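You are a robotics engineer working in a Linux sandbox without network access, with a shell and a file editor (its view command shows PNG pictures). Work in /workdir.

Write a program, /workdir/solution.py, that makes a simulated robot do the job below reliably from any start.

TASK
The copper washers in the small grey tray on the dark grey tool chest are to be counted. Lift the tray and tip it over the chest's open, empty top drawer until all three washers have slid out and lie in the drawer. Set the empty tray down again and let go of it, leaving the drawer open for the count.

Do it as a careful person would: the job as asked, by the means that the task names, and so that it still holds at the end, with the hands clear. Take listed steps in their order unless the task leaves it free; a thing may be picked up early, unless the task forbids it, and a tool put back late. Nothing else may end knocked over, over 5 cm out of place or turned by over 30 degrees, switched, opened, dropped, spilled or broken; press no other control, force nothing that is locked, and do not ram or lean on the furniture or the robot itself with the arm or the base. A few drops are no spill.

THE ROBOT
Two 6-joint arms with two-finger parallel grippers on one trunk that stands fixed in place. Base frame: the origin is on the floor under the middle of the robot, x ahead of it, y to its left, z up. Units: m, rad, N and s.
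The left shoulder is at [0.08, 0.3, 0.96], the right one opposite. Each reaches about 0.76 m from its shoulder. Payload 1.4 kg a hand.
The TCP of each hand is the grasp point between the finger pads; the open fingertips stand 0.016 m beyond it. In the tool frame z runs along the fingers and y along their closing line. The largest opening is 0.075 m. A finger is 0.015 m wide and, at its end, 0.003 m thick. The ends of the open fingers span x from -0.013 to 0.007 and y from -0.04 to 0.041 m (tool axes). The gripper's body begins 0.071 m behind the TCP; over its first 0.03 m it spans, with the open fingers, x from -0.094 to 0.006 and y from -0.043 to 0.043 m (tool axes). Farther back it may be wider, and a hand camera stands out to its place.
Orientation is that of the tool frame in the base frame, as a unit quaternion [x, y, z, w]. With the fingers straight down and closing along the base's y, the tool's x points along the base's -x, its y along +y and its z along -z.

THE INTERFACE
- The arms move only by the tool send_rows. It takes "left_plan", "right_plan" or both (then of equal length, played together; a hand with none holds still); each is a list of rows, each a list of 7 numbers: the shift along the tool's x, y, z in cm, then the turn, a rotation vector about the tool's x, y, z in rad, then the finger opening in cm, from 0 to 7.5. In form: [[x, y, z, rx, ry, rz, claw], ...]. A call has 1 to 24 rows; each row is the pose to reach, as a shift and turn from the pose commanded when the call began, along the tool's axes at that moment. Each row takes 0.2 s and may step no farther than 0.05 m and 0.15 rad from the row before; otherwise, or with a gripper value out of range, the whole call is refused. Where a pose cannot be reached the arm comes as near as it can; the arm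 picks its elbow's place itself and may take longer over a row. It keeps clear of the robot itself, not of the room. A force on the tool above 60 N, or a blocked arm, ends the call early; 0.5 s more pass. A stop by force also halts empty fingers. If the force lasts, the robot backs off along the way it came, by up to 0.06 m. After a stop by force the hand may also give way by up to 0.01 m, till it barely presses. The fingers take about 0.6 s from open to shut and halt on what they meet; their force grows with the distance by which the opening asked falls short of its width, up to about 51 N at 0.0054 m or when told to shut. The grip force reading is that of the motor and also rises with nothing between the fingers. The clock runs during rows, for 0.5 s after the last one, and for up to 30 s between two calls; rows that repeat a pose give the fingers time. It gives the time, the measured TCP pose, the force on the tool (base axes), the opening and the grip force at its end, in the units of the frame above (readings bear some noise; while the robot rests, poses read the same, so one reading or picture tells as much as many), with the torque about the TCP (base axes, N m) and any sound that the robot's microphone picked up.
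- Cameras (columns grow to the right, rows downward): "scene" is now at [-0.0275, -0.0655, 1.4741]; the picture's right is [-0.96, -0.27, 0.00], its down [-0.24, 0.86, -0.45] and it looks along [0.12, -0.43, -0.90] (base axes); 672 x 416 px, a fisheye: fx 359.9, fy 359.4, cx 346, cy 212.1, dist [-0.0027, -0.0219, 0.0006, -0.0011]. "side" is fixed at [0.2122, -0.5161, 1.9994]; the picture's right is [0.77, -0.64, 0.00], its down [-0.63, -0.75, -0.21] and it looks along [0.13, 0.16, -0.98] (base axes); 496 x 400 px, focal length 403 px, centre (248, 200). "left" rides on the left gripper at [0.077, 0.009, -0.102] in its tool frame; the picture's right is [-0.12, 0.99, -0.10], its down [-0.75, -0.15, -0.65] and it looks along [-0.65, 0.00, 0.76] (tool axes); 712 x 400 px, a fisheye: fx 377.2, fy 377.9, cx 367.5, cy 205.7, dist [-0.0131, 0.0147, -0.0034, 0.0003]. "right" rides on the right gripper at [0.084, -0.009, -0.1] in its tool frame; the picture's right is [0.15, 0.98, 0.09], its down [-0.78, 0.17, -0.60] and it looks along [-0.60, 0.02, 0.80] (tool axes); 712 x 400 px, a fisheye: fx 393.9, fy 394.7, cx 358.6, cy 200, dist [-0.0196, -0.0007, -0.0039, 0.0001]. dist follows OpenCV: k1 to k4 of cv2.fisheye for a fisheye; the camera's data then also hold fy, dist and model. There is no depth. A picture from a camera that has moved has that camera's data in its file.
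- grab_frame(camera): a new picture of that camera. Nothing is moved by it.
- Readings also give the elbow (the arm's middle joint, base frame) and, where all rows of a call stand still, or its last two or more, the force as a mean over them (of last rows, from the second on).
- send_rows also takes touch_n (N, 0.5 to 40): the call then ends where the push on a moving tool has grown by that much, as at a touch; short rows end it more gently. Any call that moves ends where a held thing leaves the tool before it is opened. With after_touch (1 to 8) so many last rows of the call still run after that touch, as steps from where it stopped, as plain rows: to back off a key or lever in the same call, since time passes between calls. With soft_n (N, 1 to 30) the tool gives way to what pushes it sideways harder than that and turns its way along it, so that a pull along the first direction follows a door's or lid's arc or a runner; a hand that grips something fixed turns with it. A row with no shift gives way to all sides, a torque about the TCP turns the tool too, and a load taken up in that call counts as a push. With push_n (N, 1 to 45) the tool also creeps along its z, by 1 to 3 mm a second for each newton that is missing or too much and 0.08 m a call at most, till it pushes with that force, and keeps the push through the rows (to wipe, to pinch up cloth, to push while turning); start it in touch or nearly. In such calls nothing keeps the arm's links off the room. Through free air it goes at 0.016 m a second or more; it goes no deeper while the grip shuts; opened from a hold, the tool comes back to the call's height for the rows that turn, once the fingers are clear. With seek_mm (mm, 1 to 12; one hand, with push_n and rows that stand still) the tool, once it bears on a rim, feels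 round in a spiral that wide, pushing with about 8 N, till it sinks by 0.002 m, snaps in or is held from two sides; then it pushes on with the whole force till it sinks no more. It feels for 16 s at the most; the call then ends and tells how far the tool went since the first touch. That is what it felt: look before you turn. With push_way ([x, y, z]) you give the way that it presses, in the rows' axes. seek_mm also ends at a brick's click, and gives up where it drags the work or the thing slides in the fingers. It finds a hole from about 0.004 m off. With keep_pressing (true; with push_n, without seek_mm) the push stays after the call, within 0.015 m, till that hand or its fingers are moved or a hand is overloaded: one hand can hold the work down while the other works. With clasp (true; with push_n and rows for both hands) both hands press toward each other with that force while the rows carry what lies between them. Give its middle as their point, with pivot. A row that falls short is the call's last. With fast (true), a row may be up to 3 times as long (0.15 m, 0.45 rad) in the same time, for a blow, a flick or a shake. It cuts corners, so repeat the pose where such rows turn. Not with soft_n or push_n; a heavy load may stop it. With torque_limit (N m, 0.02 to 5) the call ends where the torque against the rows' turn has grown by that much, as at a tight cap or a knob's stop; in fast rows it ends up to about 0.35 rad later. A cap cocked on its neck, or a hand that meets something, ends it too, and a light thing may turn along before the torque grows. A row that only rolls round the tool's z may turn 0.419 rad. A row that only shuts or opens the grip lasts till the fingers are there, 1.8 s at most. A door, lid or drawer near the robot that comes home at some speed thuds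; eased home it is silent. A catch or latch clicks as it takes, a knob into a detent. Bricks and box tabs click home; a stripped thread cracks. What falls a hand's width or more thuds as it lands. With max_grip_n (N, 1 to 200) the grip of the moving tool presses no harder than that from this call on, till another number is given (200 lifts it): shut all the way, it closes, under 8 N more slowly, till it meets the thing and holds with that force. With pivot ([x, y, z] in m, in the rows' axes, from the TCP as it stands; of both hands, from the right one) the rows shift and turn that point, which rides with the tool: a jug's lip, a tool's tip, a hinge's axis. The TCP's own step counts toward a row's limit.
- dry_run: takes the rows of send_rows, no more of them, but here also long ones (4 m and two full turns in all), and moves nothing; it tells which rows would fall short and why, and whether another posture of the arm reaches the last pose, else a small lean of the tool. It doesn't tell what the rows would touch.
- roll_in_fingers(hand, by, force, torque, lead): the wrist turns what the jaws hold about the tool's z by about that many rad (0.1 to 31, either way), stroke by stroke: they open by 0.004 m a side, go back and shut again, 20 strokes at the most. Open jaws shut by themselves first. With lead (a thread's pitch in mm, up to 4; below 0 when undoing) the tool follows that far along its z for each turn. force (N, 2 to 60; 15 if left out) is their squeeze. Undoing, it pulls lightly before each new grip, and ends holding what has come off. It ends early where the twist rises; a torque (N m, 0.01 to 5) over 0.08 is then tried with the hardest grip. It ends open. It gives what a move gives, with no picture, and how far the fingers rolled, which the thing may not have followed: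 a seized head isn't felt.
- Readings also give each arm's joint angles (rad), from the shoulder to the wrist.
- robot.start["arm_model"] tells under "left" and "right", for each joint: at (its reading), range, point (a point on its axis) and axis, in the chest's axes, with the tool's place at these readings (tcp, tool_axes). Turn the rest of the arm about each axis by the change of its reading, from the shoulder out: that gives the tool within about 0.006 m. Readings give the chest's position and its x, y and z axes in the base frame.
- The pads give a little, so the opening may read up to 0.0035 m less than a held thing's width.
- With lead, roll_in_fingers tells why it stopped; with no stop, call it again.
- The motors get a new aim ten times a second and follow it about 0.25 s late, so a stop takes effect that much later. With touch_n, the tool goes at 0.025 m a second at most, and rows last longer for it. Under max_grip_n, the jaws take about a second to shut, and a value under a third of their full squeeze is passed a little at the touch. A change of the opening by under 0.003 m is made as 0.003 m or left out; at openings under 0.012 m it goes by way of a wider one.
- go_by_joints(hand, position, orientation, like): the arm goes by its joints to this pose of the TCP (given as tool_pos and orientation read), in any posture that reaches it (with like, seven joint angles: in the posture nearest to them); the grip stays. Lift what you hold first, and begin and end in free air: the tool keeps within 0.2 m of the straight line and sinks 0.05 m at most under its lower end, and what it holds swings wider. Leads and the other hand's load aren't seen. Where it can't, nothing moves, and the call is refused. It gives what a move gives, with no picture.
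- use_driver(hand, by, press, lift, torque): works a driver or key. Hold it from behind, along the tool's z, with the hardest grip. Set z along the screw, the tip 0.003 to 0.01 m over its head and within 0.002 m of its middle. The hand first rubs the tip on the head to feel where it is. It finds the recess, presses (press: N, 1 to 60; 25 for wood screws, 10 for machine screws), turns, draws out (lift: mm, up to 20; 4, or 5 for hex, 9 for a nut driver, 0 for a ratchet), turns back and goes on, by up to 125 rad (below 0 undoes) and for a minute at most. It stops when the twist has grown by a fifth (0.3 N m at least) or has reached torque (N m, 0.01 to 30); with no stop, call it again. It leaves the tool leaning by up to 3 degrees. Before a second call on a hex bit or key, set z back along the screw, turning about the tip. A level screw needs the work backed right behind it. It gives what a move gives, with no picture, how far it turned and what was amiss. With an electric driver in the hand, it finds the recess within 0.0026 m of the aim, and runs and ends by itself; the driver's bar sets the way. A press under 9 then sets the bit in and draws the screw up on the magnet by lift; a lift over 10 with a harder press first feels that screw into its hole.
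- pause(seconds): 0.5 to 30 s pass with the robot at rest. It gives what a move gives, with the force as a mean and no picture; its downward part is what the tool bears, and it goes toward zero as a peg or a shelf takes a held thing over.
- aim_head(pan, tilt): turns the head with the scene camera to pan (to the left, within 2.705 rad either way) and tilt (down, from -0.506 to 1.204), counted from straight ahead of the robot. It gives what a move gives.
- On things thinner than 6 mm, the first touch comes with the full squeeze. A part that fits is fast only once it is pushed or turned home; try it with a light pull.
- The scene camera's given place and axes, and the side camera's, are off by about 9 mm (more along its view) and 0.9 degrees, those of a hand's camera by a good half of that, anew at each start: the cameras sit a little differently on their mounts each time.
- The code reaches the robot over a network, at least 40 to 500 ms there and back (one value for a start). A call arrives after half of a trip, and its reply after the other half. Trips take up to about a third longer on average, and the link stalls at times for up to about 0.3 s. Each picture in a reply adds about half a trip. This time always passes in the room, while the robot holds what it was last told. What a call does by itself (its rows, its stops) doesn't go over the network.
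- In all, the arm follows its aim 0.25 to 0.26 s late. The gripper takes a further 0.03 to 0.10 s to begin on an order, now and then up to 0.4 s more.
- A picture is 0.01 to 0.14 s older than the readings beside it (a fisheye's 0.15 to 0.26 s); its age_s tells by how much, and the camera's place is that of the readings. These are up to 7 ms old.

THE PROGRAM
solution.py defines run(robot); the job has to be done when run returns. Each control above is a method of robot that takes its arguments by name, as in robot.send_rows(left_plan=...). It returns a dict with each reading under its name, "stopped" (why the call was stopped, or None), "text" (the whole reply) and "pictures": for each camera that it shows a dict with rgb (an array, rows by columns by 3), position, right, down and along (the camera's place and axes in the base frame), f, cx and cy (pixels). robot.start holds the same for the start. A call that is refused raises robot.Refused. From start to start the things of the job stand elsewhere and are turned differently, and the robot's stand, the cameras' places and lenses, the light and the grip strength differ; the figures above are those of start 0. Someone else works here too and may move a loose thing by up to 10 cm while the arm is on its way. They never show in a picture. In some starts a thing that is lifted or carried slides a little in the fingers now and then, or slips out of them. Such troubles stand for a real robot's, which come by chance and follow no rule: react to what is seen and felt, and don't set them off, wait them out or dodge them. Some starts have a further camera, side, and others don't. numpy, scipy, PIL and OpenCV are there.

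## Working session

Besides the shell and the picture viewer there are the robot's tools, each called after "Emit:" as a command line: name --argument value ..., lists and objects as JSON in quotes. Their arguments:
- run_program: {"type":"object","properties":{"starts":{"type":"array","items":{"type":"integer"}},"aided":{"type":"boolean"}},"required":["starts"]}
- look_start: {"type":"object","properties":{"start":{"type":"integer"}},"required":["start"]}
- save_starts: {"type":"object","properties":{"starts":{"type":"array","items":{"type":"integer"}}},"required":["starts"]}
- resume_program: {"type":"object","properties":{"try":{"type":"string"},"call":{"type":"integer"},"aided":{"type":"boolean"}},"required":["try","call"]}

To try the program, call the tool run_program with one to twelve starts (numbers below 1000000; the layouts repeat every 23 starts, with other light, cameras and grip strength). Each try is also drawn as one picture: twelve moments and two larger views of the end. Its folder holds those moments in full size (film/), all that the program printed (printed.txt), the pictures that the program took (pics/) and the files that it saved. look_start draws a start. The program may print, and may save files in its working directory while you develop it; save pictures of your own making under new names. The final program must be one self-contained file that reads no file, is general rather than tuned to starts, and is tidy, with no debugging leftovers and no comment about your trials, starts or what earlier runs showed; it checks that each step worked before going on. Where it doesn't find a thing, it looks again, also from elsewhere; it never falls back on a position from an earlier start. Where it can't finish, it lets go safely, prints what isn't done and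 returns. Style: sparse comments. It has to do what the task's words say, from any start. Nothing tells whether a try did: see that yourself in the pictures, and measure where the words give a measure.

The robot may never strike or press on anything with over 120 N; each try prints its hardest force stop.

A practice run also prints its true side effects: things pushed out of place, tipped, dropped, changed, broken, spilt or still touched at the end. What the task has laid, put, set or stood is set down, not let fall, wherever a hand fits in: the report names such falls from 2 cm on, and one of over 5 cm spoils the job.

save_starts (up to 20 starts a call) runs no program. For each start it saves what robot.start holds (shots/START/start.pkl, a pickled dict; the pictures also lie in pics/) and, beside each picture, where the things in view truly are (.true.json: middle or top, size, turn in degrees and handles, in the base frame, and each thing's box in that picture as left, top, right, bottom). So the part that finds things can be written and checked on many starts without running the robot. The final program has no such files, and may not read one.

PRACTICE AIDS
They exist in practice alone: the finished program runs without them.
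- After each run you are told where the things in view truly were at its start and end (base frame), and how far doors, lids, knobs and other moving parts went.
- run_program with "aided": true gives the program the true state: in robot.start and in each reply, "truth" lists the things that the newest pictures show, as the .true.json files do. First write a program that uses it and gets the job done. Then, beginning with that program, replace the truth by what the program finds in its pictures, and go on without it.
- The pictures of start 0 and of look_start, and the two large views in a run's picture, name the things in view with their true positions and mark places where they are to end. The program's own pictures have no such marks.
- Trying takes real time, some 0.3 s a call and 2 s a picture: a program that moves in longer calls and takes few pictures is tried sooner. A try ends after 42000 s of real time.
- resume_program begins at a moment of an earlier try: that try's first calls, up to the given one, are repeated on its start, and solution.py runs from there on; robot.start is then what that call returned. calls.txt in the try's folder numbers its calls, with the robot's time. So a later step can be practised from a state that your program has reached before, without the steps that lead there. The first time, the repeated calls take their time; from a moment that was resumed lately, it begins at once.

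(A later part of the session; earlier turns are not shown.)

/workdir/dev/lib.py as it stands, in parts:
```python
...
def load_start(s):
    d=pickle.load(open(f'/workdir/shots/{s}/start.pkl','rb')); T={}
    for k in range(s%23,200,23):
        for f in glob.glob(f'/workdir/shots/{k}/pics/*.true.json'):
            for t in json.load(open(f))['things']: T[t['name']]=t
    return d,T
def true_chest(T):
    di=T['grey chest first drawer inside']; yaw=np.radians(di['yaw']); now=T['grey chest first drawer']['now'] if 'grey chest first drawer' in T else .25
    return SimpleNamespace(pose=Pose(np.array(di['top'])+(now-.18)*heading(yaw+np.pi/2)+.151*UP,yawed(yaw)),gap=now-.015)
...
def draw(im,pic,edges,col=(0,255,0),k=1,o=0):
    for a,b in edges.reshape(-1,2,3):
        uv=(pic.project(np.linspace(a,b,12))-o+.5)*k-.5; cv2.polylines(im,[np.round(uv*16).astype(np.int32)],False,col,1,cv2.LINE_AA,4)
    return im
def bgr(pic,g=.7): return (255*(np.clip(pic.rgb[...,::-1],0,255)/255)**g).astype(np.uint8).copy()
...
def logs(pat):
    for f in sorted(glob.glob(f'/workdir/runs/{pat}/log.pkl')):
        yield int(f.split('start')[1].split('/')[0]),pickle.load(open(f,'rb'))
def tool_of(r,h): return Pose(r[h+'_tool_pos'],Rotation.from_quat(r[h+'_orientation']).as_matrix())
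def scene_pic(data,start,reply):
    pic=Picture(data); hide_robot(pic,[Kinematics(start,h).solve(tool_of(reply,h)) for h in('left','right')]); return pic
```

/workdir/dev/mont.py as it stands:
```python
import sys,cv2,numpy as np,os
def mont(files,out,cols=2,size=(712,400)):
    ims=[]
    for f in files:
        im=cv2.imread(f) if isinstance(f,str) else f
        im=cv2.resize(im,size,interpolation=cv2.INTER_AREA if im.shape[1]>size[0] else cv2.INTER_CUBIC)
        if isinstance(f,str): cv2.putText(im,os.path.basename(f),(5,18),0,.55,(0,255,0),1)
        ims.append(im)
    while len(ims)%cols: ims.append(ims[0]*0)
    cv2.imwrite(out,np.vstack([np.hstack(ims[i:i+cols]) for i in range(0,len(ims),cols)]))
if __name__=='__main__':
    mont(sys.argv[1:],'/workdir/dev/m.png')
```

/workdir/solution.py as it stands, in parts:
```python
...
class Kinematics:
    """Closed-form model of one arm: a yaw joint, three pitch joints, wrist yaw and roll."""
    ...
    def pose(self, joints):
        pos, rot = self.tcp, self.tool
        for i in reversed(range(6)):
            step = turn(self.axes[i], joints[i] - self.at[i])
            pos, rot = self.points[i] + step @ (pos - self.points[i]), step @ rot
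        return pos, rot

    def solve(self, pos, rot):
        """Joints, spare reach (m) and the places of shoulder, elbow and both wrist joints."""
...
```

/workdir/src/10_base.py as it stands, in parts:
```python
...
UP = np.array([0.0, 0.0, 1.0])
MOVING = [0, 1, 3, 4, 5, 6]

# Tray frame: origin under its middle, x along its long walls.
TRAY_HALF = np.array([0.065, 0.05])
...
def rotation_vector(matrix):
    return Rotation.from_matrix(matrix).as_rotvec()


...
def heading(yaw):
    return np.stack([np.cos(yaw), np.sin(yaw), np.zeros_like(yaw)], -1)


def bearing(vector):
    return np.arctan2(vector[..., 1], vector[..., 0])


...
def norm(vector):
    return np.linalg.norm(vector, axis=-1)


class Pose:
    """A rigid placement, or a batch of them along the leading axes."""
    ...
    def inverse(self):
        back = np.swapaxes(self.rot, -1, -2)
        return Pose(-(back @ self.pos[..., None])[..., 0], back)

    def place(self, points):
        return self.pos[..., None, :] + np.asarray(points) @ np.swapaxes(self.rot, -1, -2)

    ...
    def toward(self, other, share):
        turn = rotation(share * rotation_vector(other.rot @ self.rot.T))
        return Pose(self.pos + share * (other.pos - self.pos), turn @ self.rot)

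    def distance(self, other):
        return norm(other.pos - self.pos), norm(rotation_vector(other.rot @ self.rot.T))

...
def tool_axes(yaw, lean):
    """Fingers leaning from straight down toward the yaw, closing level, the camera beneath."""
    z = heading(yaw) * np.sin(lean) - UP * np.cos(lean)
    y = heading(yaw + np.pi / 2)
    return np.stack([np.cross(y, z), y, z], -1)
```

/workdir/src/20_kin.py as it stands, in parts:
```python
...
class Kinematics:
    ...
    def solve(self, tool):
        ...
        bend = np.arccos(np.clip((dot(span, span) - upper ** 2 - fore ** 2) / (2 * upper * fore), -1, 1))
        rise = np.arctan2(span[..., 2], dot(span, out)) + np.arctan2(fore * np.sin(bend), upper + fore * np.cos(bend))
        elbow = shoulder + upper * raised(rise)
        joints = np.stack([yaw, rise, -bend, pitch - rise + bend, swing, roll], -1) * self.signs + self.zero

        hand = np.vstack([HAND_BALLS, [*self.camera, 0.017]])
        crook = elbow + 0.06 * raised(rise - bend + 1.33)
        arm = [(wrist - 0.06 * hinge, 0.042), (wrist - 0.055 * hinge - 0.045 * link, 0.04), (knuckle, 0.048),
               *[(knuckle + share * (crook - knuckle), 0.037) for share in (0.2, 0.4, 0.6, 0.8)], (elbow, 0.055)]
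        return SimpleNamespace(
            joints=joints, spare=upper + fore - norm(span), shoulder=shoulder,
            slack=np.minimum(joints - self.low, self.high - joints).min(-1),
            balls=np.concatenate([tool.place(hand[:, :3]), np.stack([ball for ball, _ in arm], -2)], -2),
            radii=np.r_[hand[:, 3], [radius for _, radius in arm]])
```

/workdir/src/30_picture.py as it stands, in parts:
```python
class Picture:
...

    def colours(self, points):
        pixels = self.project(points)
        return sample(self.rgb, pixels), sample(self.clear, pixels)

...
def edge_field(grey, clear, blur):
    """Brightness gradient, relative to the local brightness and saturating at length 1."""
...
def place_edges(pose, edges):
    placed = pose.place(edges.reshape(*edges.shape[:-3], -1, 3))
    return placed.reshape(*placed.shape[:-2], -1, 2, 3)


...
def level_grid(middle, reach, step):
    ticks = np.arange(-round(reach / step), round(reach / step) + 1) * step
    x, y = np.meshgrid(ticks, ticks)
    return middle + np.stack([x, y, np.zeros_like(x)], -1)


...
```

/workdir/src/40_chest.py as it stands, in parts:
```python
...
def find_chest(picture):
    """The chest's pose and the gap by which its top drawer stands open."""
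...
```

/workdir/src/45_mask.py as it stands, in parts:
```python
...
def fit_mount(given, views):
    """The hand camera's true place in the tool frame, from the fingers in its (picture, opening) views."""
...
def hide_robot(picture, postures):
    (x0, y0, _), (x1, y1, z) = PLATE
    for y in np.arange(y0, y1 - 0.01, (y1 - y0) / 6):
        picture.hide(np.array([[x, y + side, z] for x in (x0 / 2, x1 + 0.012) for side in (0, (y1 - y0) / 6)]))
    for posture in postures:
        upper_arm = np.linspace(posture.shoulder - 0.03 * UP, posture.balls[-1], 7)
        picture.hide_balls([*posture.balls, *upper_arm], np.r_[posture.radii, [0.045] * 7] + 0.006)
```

View /workdir/dev/m.png

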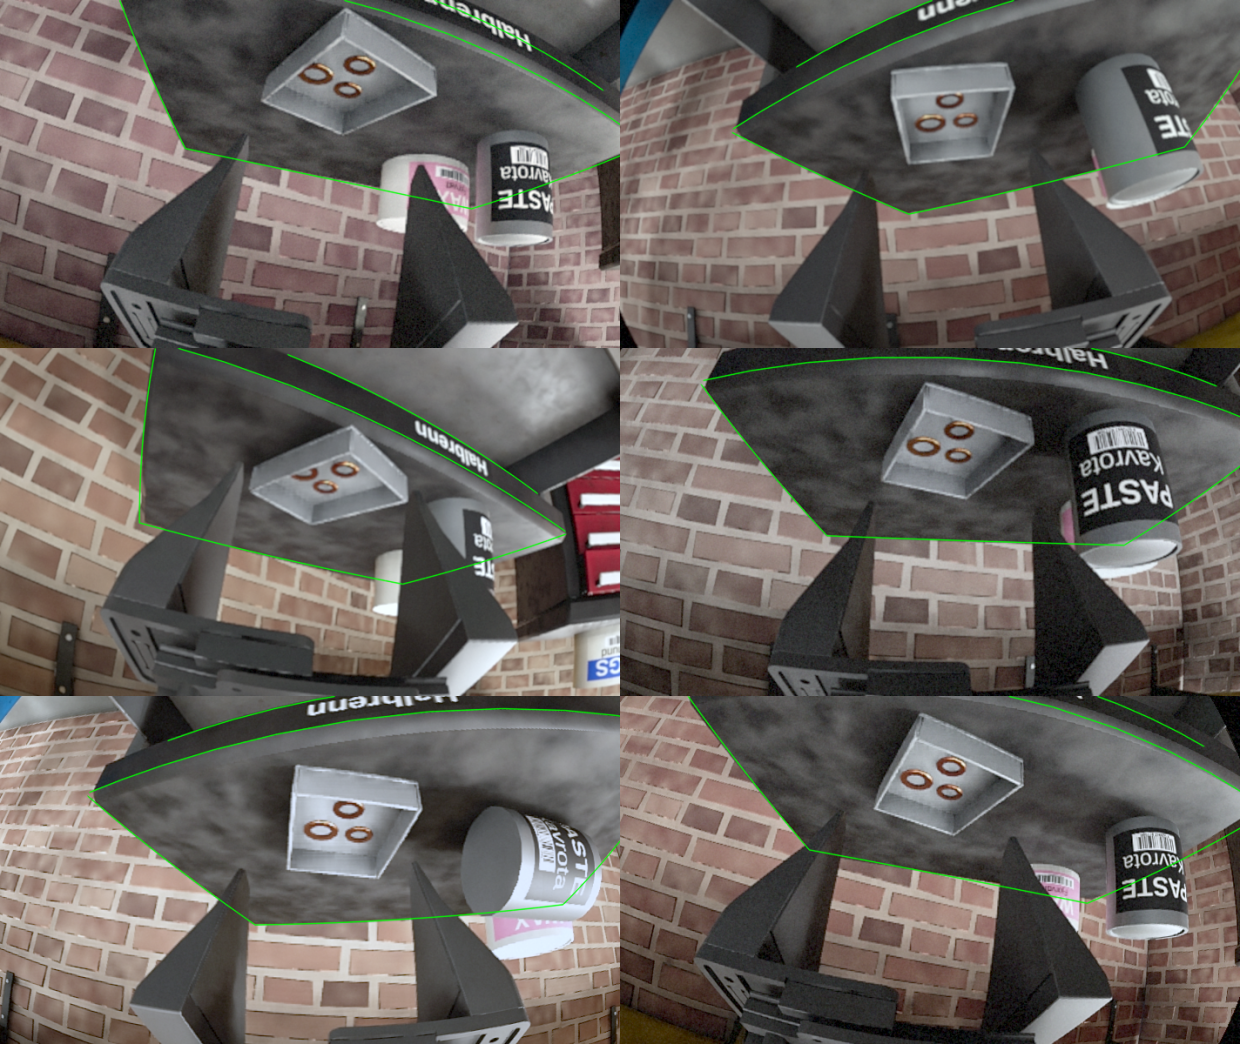

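```bash
cd /workdir; cat > src/70_arm.py <<'E'
class Setback(Exception):
    """A step did not work out; the job goes on with a fresh look."""


class Arm:
    def __init__(self, robot, hand):
        self.robot, self.hand = robot, hand
        self.model = Kinematics(robot.start, hand)
        self.read(robot.start)
        self.aim, self.opening = self.tool, WIDE_OPEN
        self.given_mount = self.mount = self.tool.inverse() @ Picture(self.frame()).camera
        self.model.camera = self.mount.pos - 0.012 * self.mount.rot[:, 2]
        self.views = []

    def read(self, reply):
        self.tool = Pose(reply[f"{self.hand}_tool_pos"], Rotation.from_quat(reply[f"{self.hand}_orientation"]).as_matrix())
        self.gap = reply[f"{self.hand}_finger_gap"]
        self.angles = [float(angle) for angle in reply[f"{self.hand}_joint angles"]]

    @property
    def holding(self):
        return self.opening == 0 and self.gap > 0.0008

    def frame(self):
        return self.robot.grab_frame(camera=self.hand)["pictures"][self.hand]

    def look(self, calibrate=False):
        self.follow([self.aim])
        data = self.frame()
        if calibrate:
            self.views = [*self.views[-3:], (Picture(data), self.gap)]
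            self.mount = fit_mount(self.given_mount, self.views)
        picture = Picture(data)
        picture.camera = picture.camera @ self.given_mount.inverse() @ self.mount
        return picture

    def follow(self, poses):
        for first in range(0, len(poses), 24):
            part, held = poses[first:first + 24], self.holding and self.gap < 0.012
            steps = [self.aim.inverse() @ pose for pose in part]
            rows = [np.r_[100 * step.pos, rotation_vector(step.rot), 100 * self.opening].tolist() for step in steps]
            reply = self.robot.send_rows(**{f"{self.hand}_plan": rows})
            self.read(reply)
            self.aim = self.tool if reply["stopped"] else part[-1]
            if held and not self.holding:
                raise Setback("the tray slipped out of the fingers")
            if reply["stopped"]:
                raise Setback(f"the {self.hand} arm was stopped: {reply['stopped']}")

    def line(self, goal, step=0.03):
        shift, turn = self.aim.distance(goal)
        count = int(max(shift / step, turn / 0.12)) + 1
        self.follow([self.aim.toward(goal, (i + 1) / count) for i in range(count)])

    def swing(self, *goals):
        """Passes through the goals with every joint turning evenly."""
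        poses = [self.aim]
        for goal in goals:
            ends = [self.model.solve(pose).joints for pose in (poses[-1], goal)]
            for count in range(2, 200):
                part = [poses[-1], *map(self.model.pose, np.linspace(*ends, count)[1:])]
                if np.all(np.array([a.distance(b) for a, b in zip(part, part[1:])]) < [0.04, 0.13]):
                    break
            poses += part[1:]
        self.follow(poses[1:])

    def settle(self, goal, within, tries=5):
        """Leads the command ahead of the soft joints until the tool itself is at the goal."""
        for _ in range(tries):
            error = goal.pos - self.tool.pos
            if norm(error * [0.5, 0.5, 1]) < within:
                return
            lead = Pose(self.aim.pos + error, goal.rot @ self.tool.rot.T @ self.aim.rot)
            shift, turn = goal.distance(lead)
            self.line(goal.toward(lead, 1 / max(1, shift / 0.035, turn / 0.1)), 0.012)

    def grip(self, opening):
        self.opening = opening
        self.follow([self.aim] * 3)

    def park(self, across=False):
        """Folds the arm up by its shoulder, or lays it across the trunk to clear the view to its side."""
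        turn, reach, height = (-1.2, 0.44, 0.07) if across else (0.4, 0.22, 0.1)
        yaw = turn * np.sign(self.model.base[1])
        goal = Pose(self.model.base + reach * heading(yaw) + height * UP, tool_axes(yaw, 0.5))
        self.swing(goal)
        self.read(self.robot.go_by_joints(hand=self.hand, position=goal.pos.tolist(), like=self.angles,
                                          orientation=Rotation.from_matrix(goal.rot).as_quat().tolist()))
        self.aim = goal
E
python - <<'E'
p='/workdir/src/10_base.py'; s=open(p).read()
s=s.replace("MOVING = [0, 1, 3, 4, 5, 6]\n","MOVING = [0, 1, 3, 4, 5, 6]\nWIDE_OPEN, AJAR = 0.075, 0.032\n")
open(p,'w').write(s)
E
cat > dev/build.py <<'E'
import glob,sys
parts=[open(f).read().strip('\n') for f in sorted(glob.glob('/workdir/src/*.py'))+sys.argv[1:]]
open('/workdir/solution.py','w').write('\n\n\n'.join(parts)+'\n')
E
cat > dev/exp6.py <<'E'
def run(robot):
    import pickle
    log=[]
    arms=[Arm(robot,h) for h in('left','right')]
    def look(tag,pan,tilt):
        r=robot.aim_head(pan=float(pan),tilt=tilt)
        d=robot.grab_frame(camera='scene')['pictures']['scene']
        log.append(dict(tag=tag,cam='scene',pic=d,reply=r))
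        p=Picture(d); hide_robot(p,[a.model.solve(a.tool) for a in arms]); return p
    for a in arms:
        a.line(Pose(np.r_[a.tool.pos[:2],max(1.02,a.tool.pos[2])],tool_axes(0.,.25))); a.park()
    c=find_chest(look('first',robot.start['head pan, tilt'][0],.9))
    b=bearing(c.pose.pos); print(c.quality,b)
    if abs(b)>.7: arms[int(b<0)].park(True)
    c=find_chest(look('survey',b,.9)); print(c.quality,log[-1]['reply']['clock'])
    pickle.dump(log,open('log.pkl','wb'))
E
python dev/build.py dev/exp6.py; cd dev; python - <<'E'
from lib import *
for s in range(23):
    d,T=load_start(s)
    print(s,[ (tool_of(d,h).pos, np.degrees(rotation_vector(tool_of(d,h).rot@tool_axes(0.,0).T)).round()) for h in('left','right')])
E
```

```text
0 [(array([0.398, 0.3  , 0.886]), array([ 0., -0., -0.])), (array([ 0.394, -0.3  ,  0.884]), array([-0.,  1.,  1.]))]
1 [(array([0.188, 0.627, 0.883]), array([0., 1., 0.])), (array([ 0.397, -0.301,  0.884]), array([-0., -0.,  0.]))]
2 [(array([0.396, 0.303, 0.885]), array([0., 0., 0.])), (array([ 0.397, -0.303,  0.884]), array([-0., -0.,  0.]))]
3 [(array([0.398, 0.301, 0.886]), array([-1., -0.,  0.])), (array([ 0.399, -0.301,  0.884]), array([ 0., -0.,  0.]))]
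4 [(array([0.394, 0.3  , 0.891]), array([ 0.,  1., -1.])), (array([ 0.398, -0.303,  0.885]), array([-0., -0.,  0.]))]
5 [(array([0.303, 0.3  , 1.028]), array([ 0.,  1., -1.])), (array([ 0.288, -0.166,  1.029]), array([0., 0., 0.]))]
6 [(array([0.398, 0.299, 0.885]), array([-0., -0., -0.])), (array([ 0.396, -0.299,  0.884]), array([ 1., -0.,  0.]))]
7 [(array([0.398, 0.298, 0.885]), array([-0., -0., -0.])), (array([ 0.397, -0.303,  0.884]), array([-0.,  0.,  0.]))]
8 [(array([0.089, 0.643, 0.988]), array([ 1., -0.,  0.])), (array([ 0.397, -0.302,  0.884]), array([-0., -0.,  0.]))]
9 [(array([0.188, 0.627, 0.883]), array([0., 0., 0.])), (array([ 0.398, -0.303,  0.885]), array([-0., -0.,  0.]))]
10 [(array([0.253, 0.098, 1.031]), array([-1.,  0., -0.])), (array([ 0.24 , -0.127,  1.032]), array([0., 0., 0.]))]
11 [(array([0.396, 0.301, 0.885]), array([-0.,  0.,  0.])), (array([ 0.399, -0.299,  0.885]), array([-0., -0.,  1.]))]
12 [(array([0.398, 0.302, 0.886]), array([ 0., -0., -0.])), (array([ 0.397, -0.301,  0.884]), array([-0.,  0.,  0.]))]
13 [(array([0.398, 0.3  , 0.886]), array([-0., -0., -0.])), (array([ 0.394, -0.3  ,  0.885]), array([-0.,  1.,  1.]))]
14 [(array([0.397, 0.299, 0.884]), array([-0.,  0., -0.])), (array([ 0.397, -0.302,  0.884]), array([-0.,  0.,  0.]))]
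15 [(array([0.305, 0.301, 1.031]), array([ 1.,  0., -0.])), (array([ 0.297, -0.266,  1.032]), array([ 0., -2., -0.]))]
16 [(array([0.306, 0.302, 1.033]), array([ 0., -0.,  0.])), (array([ 0.277, -0.184,  1.034]), array([ 0., -0., -0.]))]
17 [(array([0.398, 0.303, 0.886]), array([ 0., -0.,  0.])), (array([ 0.397, -0.3  ,  0.884]), array([-0.,  0.,  0.]))]
18 [(array([0.256, 0.095, 1.03 ]), array([-0., -0., -0.])), (array([ 0.295, -0.163,  1.034]), array([ 0., -1., -0.]))]
19 [(array([0.304, 0.299, 1.033]), array([ 0.,  0., -1.])), (array([ 0.272, -0.191,  1.034]), array([ 1., -0.,  0.]))]
20 [(array([0.188, 0.627, 0.882]), array([0., 1., 0.])), (array([ 0.396, -0.302,  0.884]), array([-0.,  0.,  0.]))]
21 [(array([0.398, 0.3  , 0.886]), array([-0., -0., -0.])), (array([ 0.397, -0.3  ,  0.885]), array([-0., -0.,  0.]))]
22 [(array([0.394, 0.302, 0.892]), array([ 0.,  1., -0.])), (array([ 0.398, -0.299,  0.884]), array([-0., -0.,  1.]))]
```

Emit:
run_program --starts '[0,7,8,11,14,15,16,20]'

```text
start 0: the program ran to its end; ended at 21 s after 14 calls; force stops 0; side effects: none; picture: runs/009_start0/film.png
truly, at the start (base frame, m): bolt tray middle [0.303, -0.782, 0.858], turned -90.0 degrees; grey chest first drawer inside top [0.324, -0.59, 0.692], turned -158.0 degrees; sealing washer middle [0.303, -0.762, 0.849], turned -90.0 degrees; sealing washer middle [0.321, -0.802, 0.849], turned -90.0 degrees; sealing washer middle [0.283, -0.802, 0.849], turned -90.0 degrees; grey chest first drawer middle [0.309, -0.552, 0.718], slid to 0.262 (shut 0.0, open 0.312)
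truly, at the end (base frame, m): bolt tray middle [0.303, -0.782, 0.858], turned -90.0 degrees; grey chest first drawer inside top [0.324, -0.59, 0.692], turned -158.0 degrees; sealing washer middle [0.303, -0.762, 0.849], turned -90.0 degrees; sealing washer middle [0.321, -0.802, 0.849], turned -90.0 degrees; sealing washer middle [0.283, -0.802, 0.849], turned -90.0 degrees
truly, parts that move: grey chest first drawer slides from 0 (shut) to 312 (open) mm: 262 at the start, 262 to 262 on the way, 262 at the end
0.23932731663296233 -1.0812898939376816
0.07186116630713714 20.8

start 7: the program ran to its end; ended at 16 s after 12 calls; force stops 0; side effects: none; picture: runs/009_start7/film.png
truly, at the start (base frame, m): bolt tray middle [0.264, 0.798, 0.861], turned 41.0 degrees; grey chest first drawer inside top [0.092, 0.69, 0.695], turned -27.0 degrees; sealing washer middle [0.249, 0.785, 0.852], turned 41.0 degrees; sealing washer middle [0.267, 0.825, 0.852], turned 41.0 degrees; sealing washer middle [0.292, 0.797, 0.852], turned 41.0 degrees; balance weight middle [0.421, -0.203, 0.792], turned -37.0 degrees; balance weight middle [0.517, -0.275, 0.792], turned -37.0 degrees; balance weight middle [0.613, -0.347, 0.792], turned -37.0 degrees; balancer main switch middle [0.365, -0.278, 0.646], turned to 0.0 degrees (shut 0.0, open 90.0); pliers middle [0.583, -0.15, 0.791], turned 33.0 degrees; shop rag middle [0.772, 0.198, 0.927], its own corners [[0.627, 0.194, 0.927], [0.797, 0.059, 0.927], [0.91, 0.2, 0.927], [0.74, 0.334, 0.927]], 100% lying open
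truly, at the end (base frame, m): bolt tray middle [0.264, 0.798, 0.861], turned 41.0 degrees; grey chest first drawer inside top [0.092, 0.69, 0.695], turned -27.0 degrees; sealing washer middle [0.249, 0.785, 0.852], turned 41.0 degrees; sealing washer middle [0.267, 0.825, 0.852], turned 41.0 degrees; sealing washer middle [0.292, 0.797, 0.852], turned 41.0 degrees; balance weight middle [0.421, -0.203, 0.792], turned -37.0 degrees; balance weight middle [0.517, -0.275, 0.792], turned -37.0 degrees; balancer main switch middle [0.365, -0.278, 0.646], turned to 0.0 degrees (shut 0.0, open 90.0); balance weight middle [0.613, -0.347, 0.792], turned -37.0 degrees
truly, parts that move: balancer main switch turns from 0 (shut) to 90 (open) degrees: 0 at the start, 0 to 0 on the way, 0 at the end
0.1633756234625579 -0.04249556862251626
0.21972018576726904 15.6

start 8: the program ran to its end; ended at 21 s after 14 calls; force stops 0; side effects: none; picture: runs/009_start8/film.png
truly, at the start (base frame, m): bolt tray middle [0.346, 0.708, 0.859], turned 89.0 degrees; grey chest first drawer inside top [0.355, 0.493, 0.693], turned 21.0 degrees; sealing washer middle [0.345, 0.688, 0.849], turned 89.0 degrees; sealing washer middle [0.328, 0.728, 0.849], turned 89.0 degrees; sealing washer middle [0.366, 0.728, 0.849], turned 89.0 degrees; paste tin middle [0.092, 0.602, 0.904], turned 9.0 degrees; wax tub middle [0.068, 0.855, 0.889], turned 44.0 degrees; grey chest first drawer middle [0.37, 0.455, 0.718], slid to 0.2863 (shut 0.0, open 0.312)
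truly, at the end (base frame, m): bolt tray middle [0.346, 0.708, 0.859], turned 89.0 degrees; grey chest first drawer inside top [0.355, 0.493, 0.693], turned 21.0 degrees; sealing washer middle [0.345, 0.688, 0.849], turned 89.0 degrees; sealing washer middle [0.328, 0.728, 0.849], turned 89.0 degrees; sealing washer middle [0.366, 0.728, 0.849], turned 89.0 degrees
truly, parts that move: grey chest first drawer slides from 0 (shut) to 312 (open) mm: 286.3 at the start, 286.3 to 286.3 on the way, 286.3 at the end
0.0551388176380427 0.9221429716216438
0.2616865013637878 21.2

start 11: the program ran to its end; ended at 17 s after 12 calls; force stops 0; side effects: none; picture: runs/009_start11/film.png
truly, at the start (base frame, m): bolt tray middle [0.765, -0.228, 0.86], turned -40.0 degrees; grey chest first drawer inside top [0.683, -0.087, 0.694], turned -108.0 degrees; sealing washer middle [0.75, -0.215, 0.851], turned -40.0 degrees; sealing washer middle [0.792, -0.227, 0.851], turned -40.0 degrees; sealing washer middle [0.767, -0.256, 0.851], turned -40.0 degrees; grey chest first drawer middle [0.644, -0.075, 0.72], slid to 0.22 (shut 0.0, open 0.312)
truly, at the end (base frame, m): bolt tray middle [0.765, -0.228, 0.86], turned -40.0 degrees; grey chest first drawer inside top [0.683, -0.087, 0.694], turned -108.0 degrees; sealing washer middle [0.75, -0.215, 0.851], turned -40.0 degrees; sealing washer middle [0.792, -0.227, 0.851], turned -40.0 degrees; sealing washer middle [0.767, -0.256, 0.851], turned -40.0 degrees
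truly, parts that move: grey chest first drawer slides from 0 (shut) to 312 (open) mm: 220 at the start, 220 to 220 on the way, 220 at the end
0.48538476124304475 -0.15000904996209335
0.43678038179222656 16.3

start 14: the program ran to its end; ended at 17 s after 12 calls; force stops 0; side effects: none; picture: runs/009_start14/film.png
truly, at the start (base frame, m): bolt tray middle [0.348, 0.798, 0.861], turned 42.0 degrees; grey chest first drawer inside top [0.263, 0.6, 0.695], turned -26.0 degrees; sealing washer middle [0.333, 0.784, 0.852], turned 42.0 degrees; sealing washer middle [0.351, 0.824, 0.852], turned 42.0 degrees; sealing washer middle [0.376, 0.796, 0.852], turned 42.0 degrees; balance weight middle [0.61, -0.268, 0.792], turned -36.0 degrees; balancer main switch middle [0.555, -0.343, 0.646], turned to 0.0 degrees (shut 0.0, open 90.0); balance weight middle [0.707, -0.339, 0.792], turned -36.0 degrees; grey chest first drawer middle [0.245, 0.563, 0.721], slid to 0.2972 (shut 0.0, open 0.312); pliers middle [0.772, -0.213, 0.791], turned 34.0 degrees; balance weight middle [0.804, -0.409, 0.792], turned -36.0 degrees
truly, at the end (base frame, m): bolt tray middle [0.348, 0.798, 0.861], turned 42.0 degrees; grey chest first drawer inside top [0.263, 0.6, 0.695], turned -26.0 degrees; sealing washer middle [0.333, 0.784, 0.852], turned 42.0 degrees; sealing washer middle [0.351, 0.824, 0.852], turned 42.0 degrees; sealing washer middle [0.376, 0.796, 0.852], turned 42.0 degrees; grey chest first drawer middle [0.245, 0.563, 0.721], slid to 0.2972 (shut 0.0, open 0.312)
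truly, parts that move: balancer main switch turns from 0 (shut) to 90 (open) degrees: 0 at the start, 0 to 0 on the way, 0 at the end; grey chest first drawer slides from 0 (shut) to 312 (open) mm: 297.2 at the start, 297.2 to 297.2 on the way, 297.2 at the end
0.06780851801687042 -0.3308915750362749
0.19479660096114199 16.4

start 15: the program ran to its end; ended at 15 s after 12 calls; force stops 0; side effects: none; picture: runs/009_start15/film.png
truly, at the start (base frame, m): bolt tray middle [0.667, -0.163, 0.849], turned -6.0 degrees; grey chest first drawer inside top [0.459, -0.185, 0.683], turned -74.0 degrees; sealing washer middle [0.647, -0.161, 0.84], turned -6.0 degrees; sealing washer middle [0.688, -0.147, 0.84], turned -6.0 degrees; sealing washer middle [0.685, -0.185, 0.84], turned -6.0 degrees; grey chest first drawer middle [0.42, -0.196, 0.709], slid to 0.2752 (shut 0.0, open 0.312); paste tin middle [0.561, 0.031, 0.894], turned -113.0 degrees; red chest first drawer middle [0.259, 0.659, 0.828], slid to 0.0 (shut 0.0, open 0.328); rag tub middle [0.393, 0.729, 1.039], turned -31.0 degrees
truly, at the end (base frame, m): bolt tray middle [0.667, -0.163, 0.849], turned -6.0 degrees; grey chest first drawer inside top [0.459, -0.185, 0.683], turned -74.0 degrees; sealing washer middle [0.647, -0.161, 0.84], turned -6.0 degrees; sealing washer middle [0.688, -0.147, 0.84], turned -6.0 degrees; sealing washer middle [0.685, -0.185, 0.84], turned -6.0 degrees; red chest first drawer middle [0.259, 0.659, 0.828], slid to 0.0 (shut 0.0, open 0.328); rag tub middle [0.393, 0.729, 1.039], turned -31.0 degrees; ratchet middle [0.089, 0.725, 0.97], turned -23.0 degrees; grey chest first drawer middle [0.42, -0.196, 0.709], slid to 0.2752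 (shut 0.0, open 0.312); red chest second drawer middle [0.259, 0.659, 0.728], slid to 0.0 (shut 0.0, open 0.328)
truly, parts that move: grey chest first drawer slides from 0 (shut) to 312 (open) mm: 275.2 at the start, 275.2 to 275.2 on the way, 275.2 at the end; red chest first drawer slides from 0 (shut) to 328 (open) mm: 0 at the start, 0 to 0 on the way, 0 at the end; red chest second drawer slides from 0 (shut) to 328 (open) mm: 0 at the start, 0 to 0 on the way, 0 at the end
0.5373832816359021 -0.29077872871867333
0.5176028674110058 14.9

start 16: the program ran to its end; ended at 15 s after 12 calls; force stops 0; side effects: none; picture: runs/009_start16/film.png
truly, at the start (base frame, m): bolt tray middle [0.636, -0.12, 0.852], turned -7.0 degrees; grey chest first drawer inside top [0.408, -0.131, 0.686], turned -75.0 degrees; sealing washer middle [0.616, -0.118, 0.842], turned -7.0 degrees; sealing washer middle [0.658, -0.105, 0.842], turned -7.0 degrees; sealing washer middle [0.653, -0.142, 0.842], turned -7.0 degrees; grey chest first drawer middle [0.368, -0.142, 0.712], slid to 0.2976 (shut 0.0, open 0.312); paste tin middle [0.586, 0.022, 0.897], turned -48.0 degrees
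truly, at the end (base frame, m): bolt tray middle [0.636, -0.12, 0.852], turned -7.0 degrees; grey chest first drawer inside top [0.408, -0.131, 0.686], turned -75.0 degrees; sealing washer middle [0.616, -0.118, 0.842], turned -7.0 degrees; sealing washer middle [0.658, -0.105, 0.842], turned -7.0 degrees; sealing washer middle [0.653, -0.142, 0.842], turned -7.0 degrees; red chest first drawer middle [0.248, 0.723, 0.831], slid to 0.0 (shut 0.0, open 0.328); rag tub middle [0.384, 0.79, 1.042], turned -32.0 degrees; grey chest first drawer middle [0.368, -0.142, 0.712], slid to 0.2976 (shut 0.0, open 0.312)
truly, parts that move: grey chest first drawer slides from 0 (shut) to 312 (open) mm: 297.6 at the start, 297.6 to 297.6 on the way, 297.6 at the end; red chest first drawer slides from 0 (shut) to 328 (open) mm: 0 at the start, 0 to 0 on the way, 0 at the end
0.33375819568259757 -0.18267979703028897
0.37247057763116814 14.6

start 20: the program ran to its end; ended at 22 s after 14 calls; force stops 0; side effects: none; picture: runs/009_start20/film.png
truly, at the start (base frame, m): bolt tray middle [0.373, 0.72, 0.864], turned 44.0 degrees; grey chest first drawer inside top [0.269, 0.608, 0.698], turned -24.0 degrees; sealing washer middle [0.359, 0.706, 0.854], turned 44.0 degrees; sealing washer middle [0.375, 0.746, 0.854], turned 44.0 degrees; sealing washer middle [0.402, 0.719, 0.854], turned 44.0 degrees; grey chest first drawer middle [0.252, 0.57, 0.723], slid to 0.22 (shut 0.0, open 0.312); paste tin middle [0.221, 0.832, 0.897], turned -45.0 degrees; balance weight middle [0.625, -0.314, 0.795], turned -34.0 degrees; grey chest second drawer middle [0.34, 0.772, 0.623], slid to 0.0 (shut 0.0, open 0.312); balance weight middle [0.725,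 -0.38, 0.795], turned -34.0 degrees; pliers middle [0.784, -0.252, 0.794], turned 36.0 degrees; grey chest third drawer middle [0.34, 0.772, 0.523], slid to 0.0 (shut 0.0, open 0.312); wax tub middle [0.246, 1.028, 0.894], turned -17.0 degrees
truly, at the end (base frame, m): bolt tray middle [0.373, 0.72, 0.864], turned 44.0 degrees; grey chest first drawer inside top [0.269, 0.608, 0.698], turned -24.0 degrees; sealing washer middle [0.359, 0.706, 0.854], turned 44.0 degrees; sealing washer middle [0.375, 0.746, 0.854], turned 44.0 degrees; sealing washer middle [0.402, 0.719, 0.854], turned 44.0 degrees
truly, parts that move: grey chest first drawer slides from 0 (shut) to 312 (open) mm: 220 at the start, 220 to 220 on the way, 220 at the end; grey chest second drawer slides from 0 (shut) to 312 (open) mm: 0 at the start, 0 to 0 on the way, 0 at the end; grey chest third drawer slides from 0 (shut) to 312 (open) mm: 0 at the start, 0 to 0 on the way, 0 at the end
0.16860032251933282 1.1649000240832634
0.16964229133286224 21.3
```

```bash
cd /workdir/dev; cat > t_s1.py <<'E'
from lib import *
out=[]
def cedges(c): return place_edges(c.pose,np.concatenate([TOP_EDGES,DRAWER_EDGES-[0,c.gap,0]]))
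for s,log in logs('009*'):
    d,T=load_start(s); tc=true_chest(T)
    for e in log:
        if (s,e['tag']) not in[(0,'first'),(0,'survey'),(7,'first'),(8,'first'),(8,'survey'),(14,'first'),(20,'survey'),(16,'survey')]: continue
        pic=scene_pic(e['pic'],d,e['reply']); c=find_chest(pic)
        im=bgr(pic); im[cv2.Canny((pic.clear*255).astype(np.uint8),50,100)>0]=(0,0,255)
        out.append(draw(im,pic,cedges(c)))
mont(out,'m.png',2,(672,416))
E
python t_s1.py
```

```text
(no output)
```

View /workdir/dev/m.png

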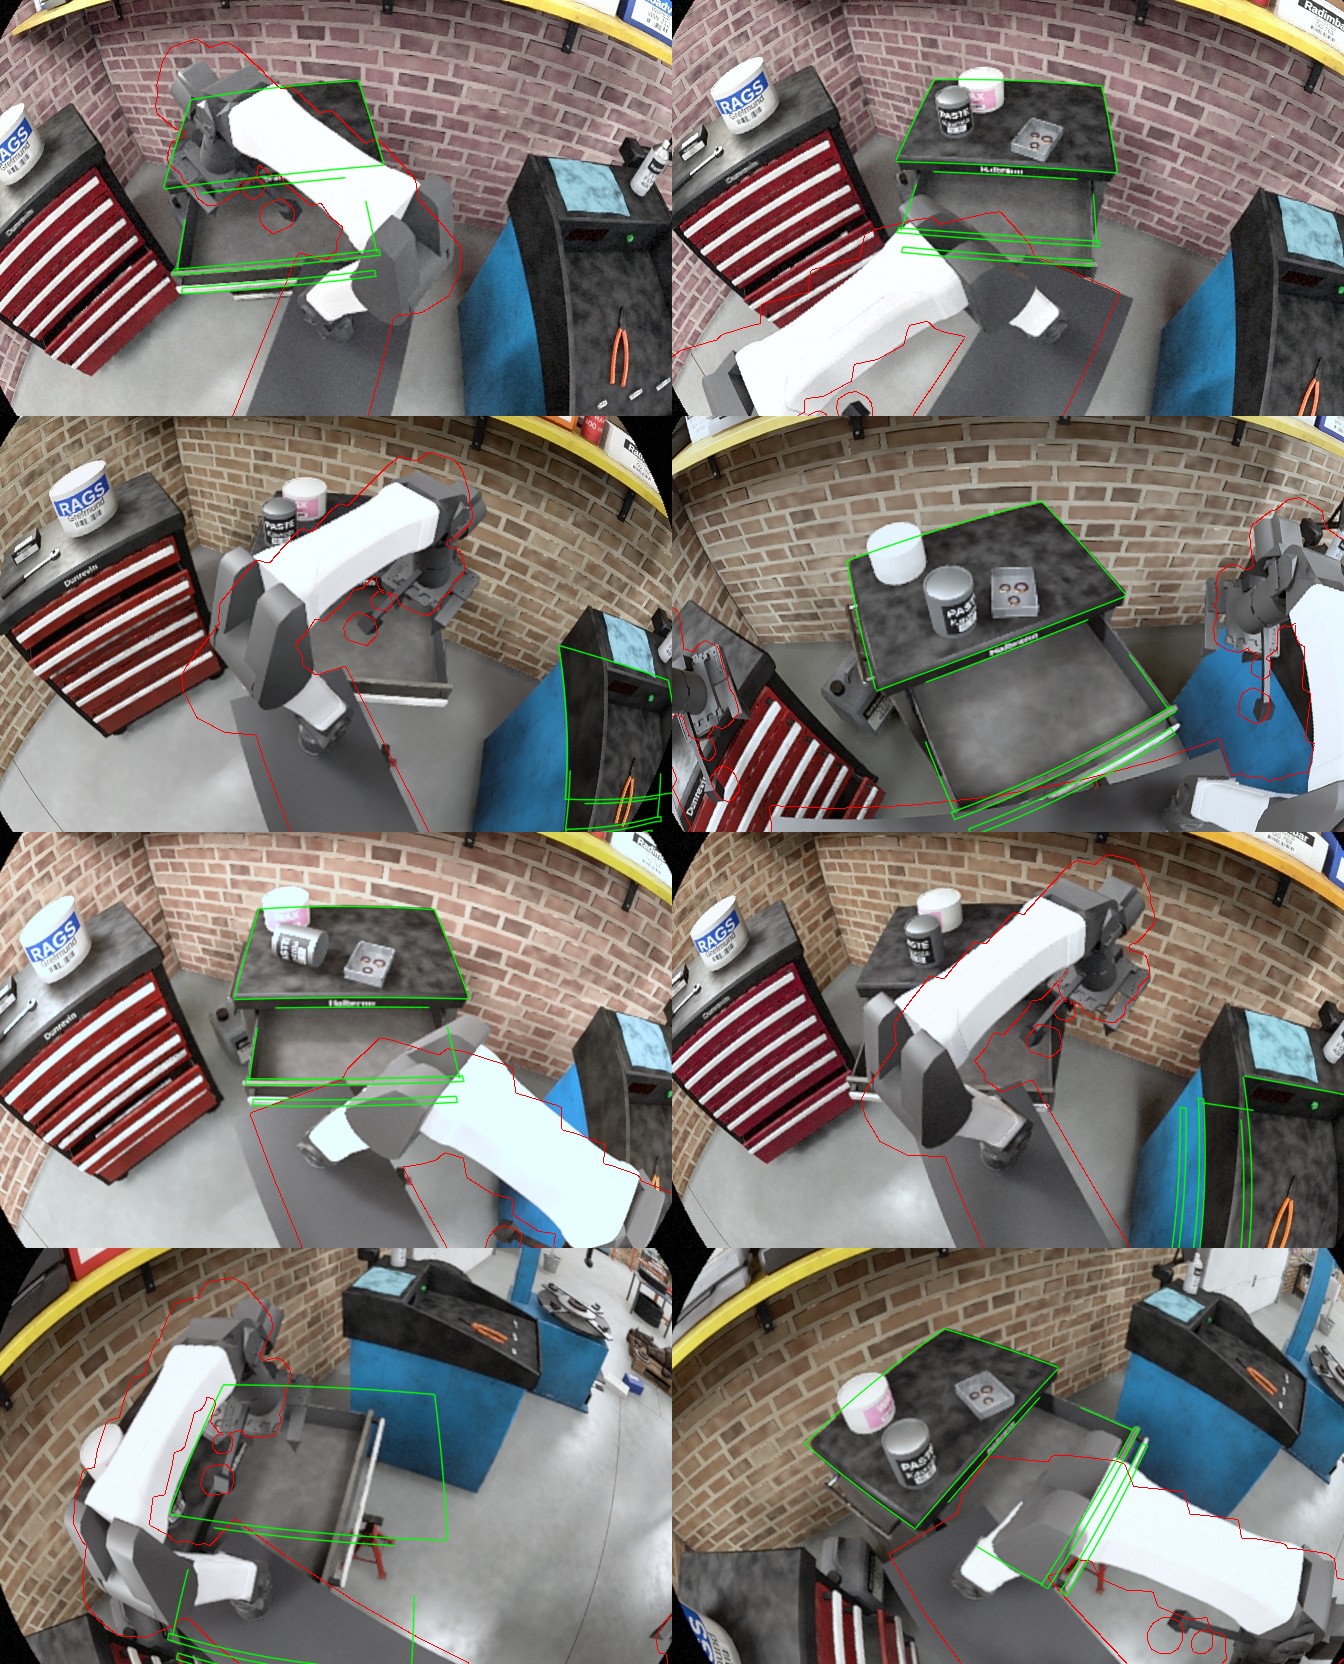

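```bash
cd /workdir; python - <<'E'
p='/workdir/src/20_kin.py'; s=open(p).read()
s=s.replace("for share in (0.2, 0.4, 0.6, 0.8)], (elbow, 0.055)]","for share in (0.2, 0.4, 0.6, 0.8)],\n               (crook, 0.05), (elbow, 0.052)]")
open(p,'w').write(s)
p='/workdir/src/45_mask.py'; s=open(p).read()
s=s.replace("[0.045] * 7] + 0.006","[0.04] * 7] + 0.012")
open(p,'w').write(s)
p='/workdir/src/30_picture.py'; s=open(p).read()
s=s.replace('''    def colours(self, points):''','''    def fill_from(self, other):
        """Takes what is hidden here from another picture of the same view."""
        both, missing = self.clear * other.clear > 0, self.clear < other.clear
        self.rgb[missing] = other.rgb[missing] * np.median((self.rgb[both] + 1) / (other.rgb[both] + 1), 0)
        self.grey, self.clear, self.fields = self.rgb.mean(-1), np.maximum(self.clear, other.clear), {}

    def colours(self, points):''')
open(p,'w').write(s)
E
cd dev; cat > t_s1.py <<'E'
from lib import *
out=[];o2=[]
def cedges(c): return place_edges(c.pose,np.concatenate([TOP_EDGES,DRAWER_EDGES-[0,c.gap,0]]))
for s,log in logs('009*'):
    d,T=load_start(s); tc=true_chest(T)
    for e in log:
        if e['tag']!='survey' or s in(7,14): continue
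        pic=scene_pic(e['pic'],d,e['reply']); c=find_chest(pic)
        g=level_grid(np.array([0,.2,0]),.32,.0025)
        rgb,clear=pic.colours(c.pose.place(g))
        inside=(abs(g[...,0])<TOP_HALF-.015)&(abs(g[...,1]-TOP_DEPTH/2)<TOP_DEPTH/2-.015)
        grey=rgb.max(-1); m=np.median(grey[inside])
        grad=norm(edge_field(grey,clear,1.0))
        b=((grey>2*m+10)|(grad>.75))&inside
        im=np.clip(rgb[...,::-1]*1.5,0,255).astype(np.uint8); im2=im.copy(); im2[(grad>.7)&inside]=(0,255,0); im2[(grey>2*m+10)&inside]=(0,0,255)
        out+=[im[::-1],im2[::-1]]
mont(out,'m.png',4,(320,320))
E
python t_s1.py
```

```text
(no output)
```

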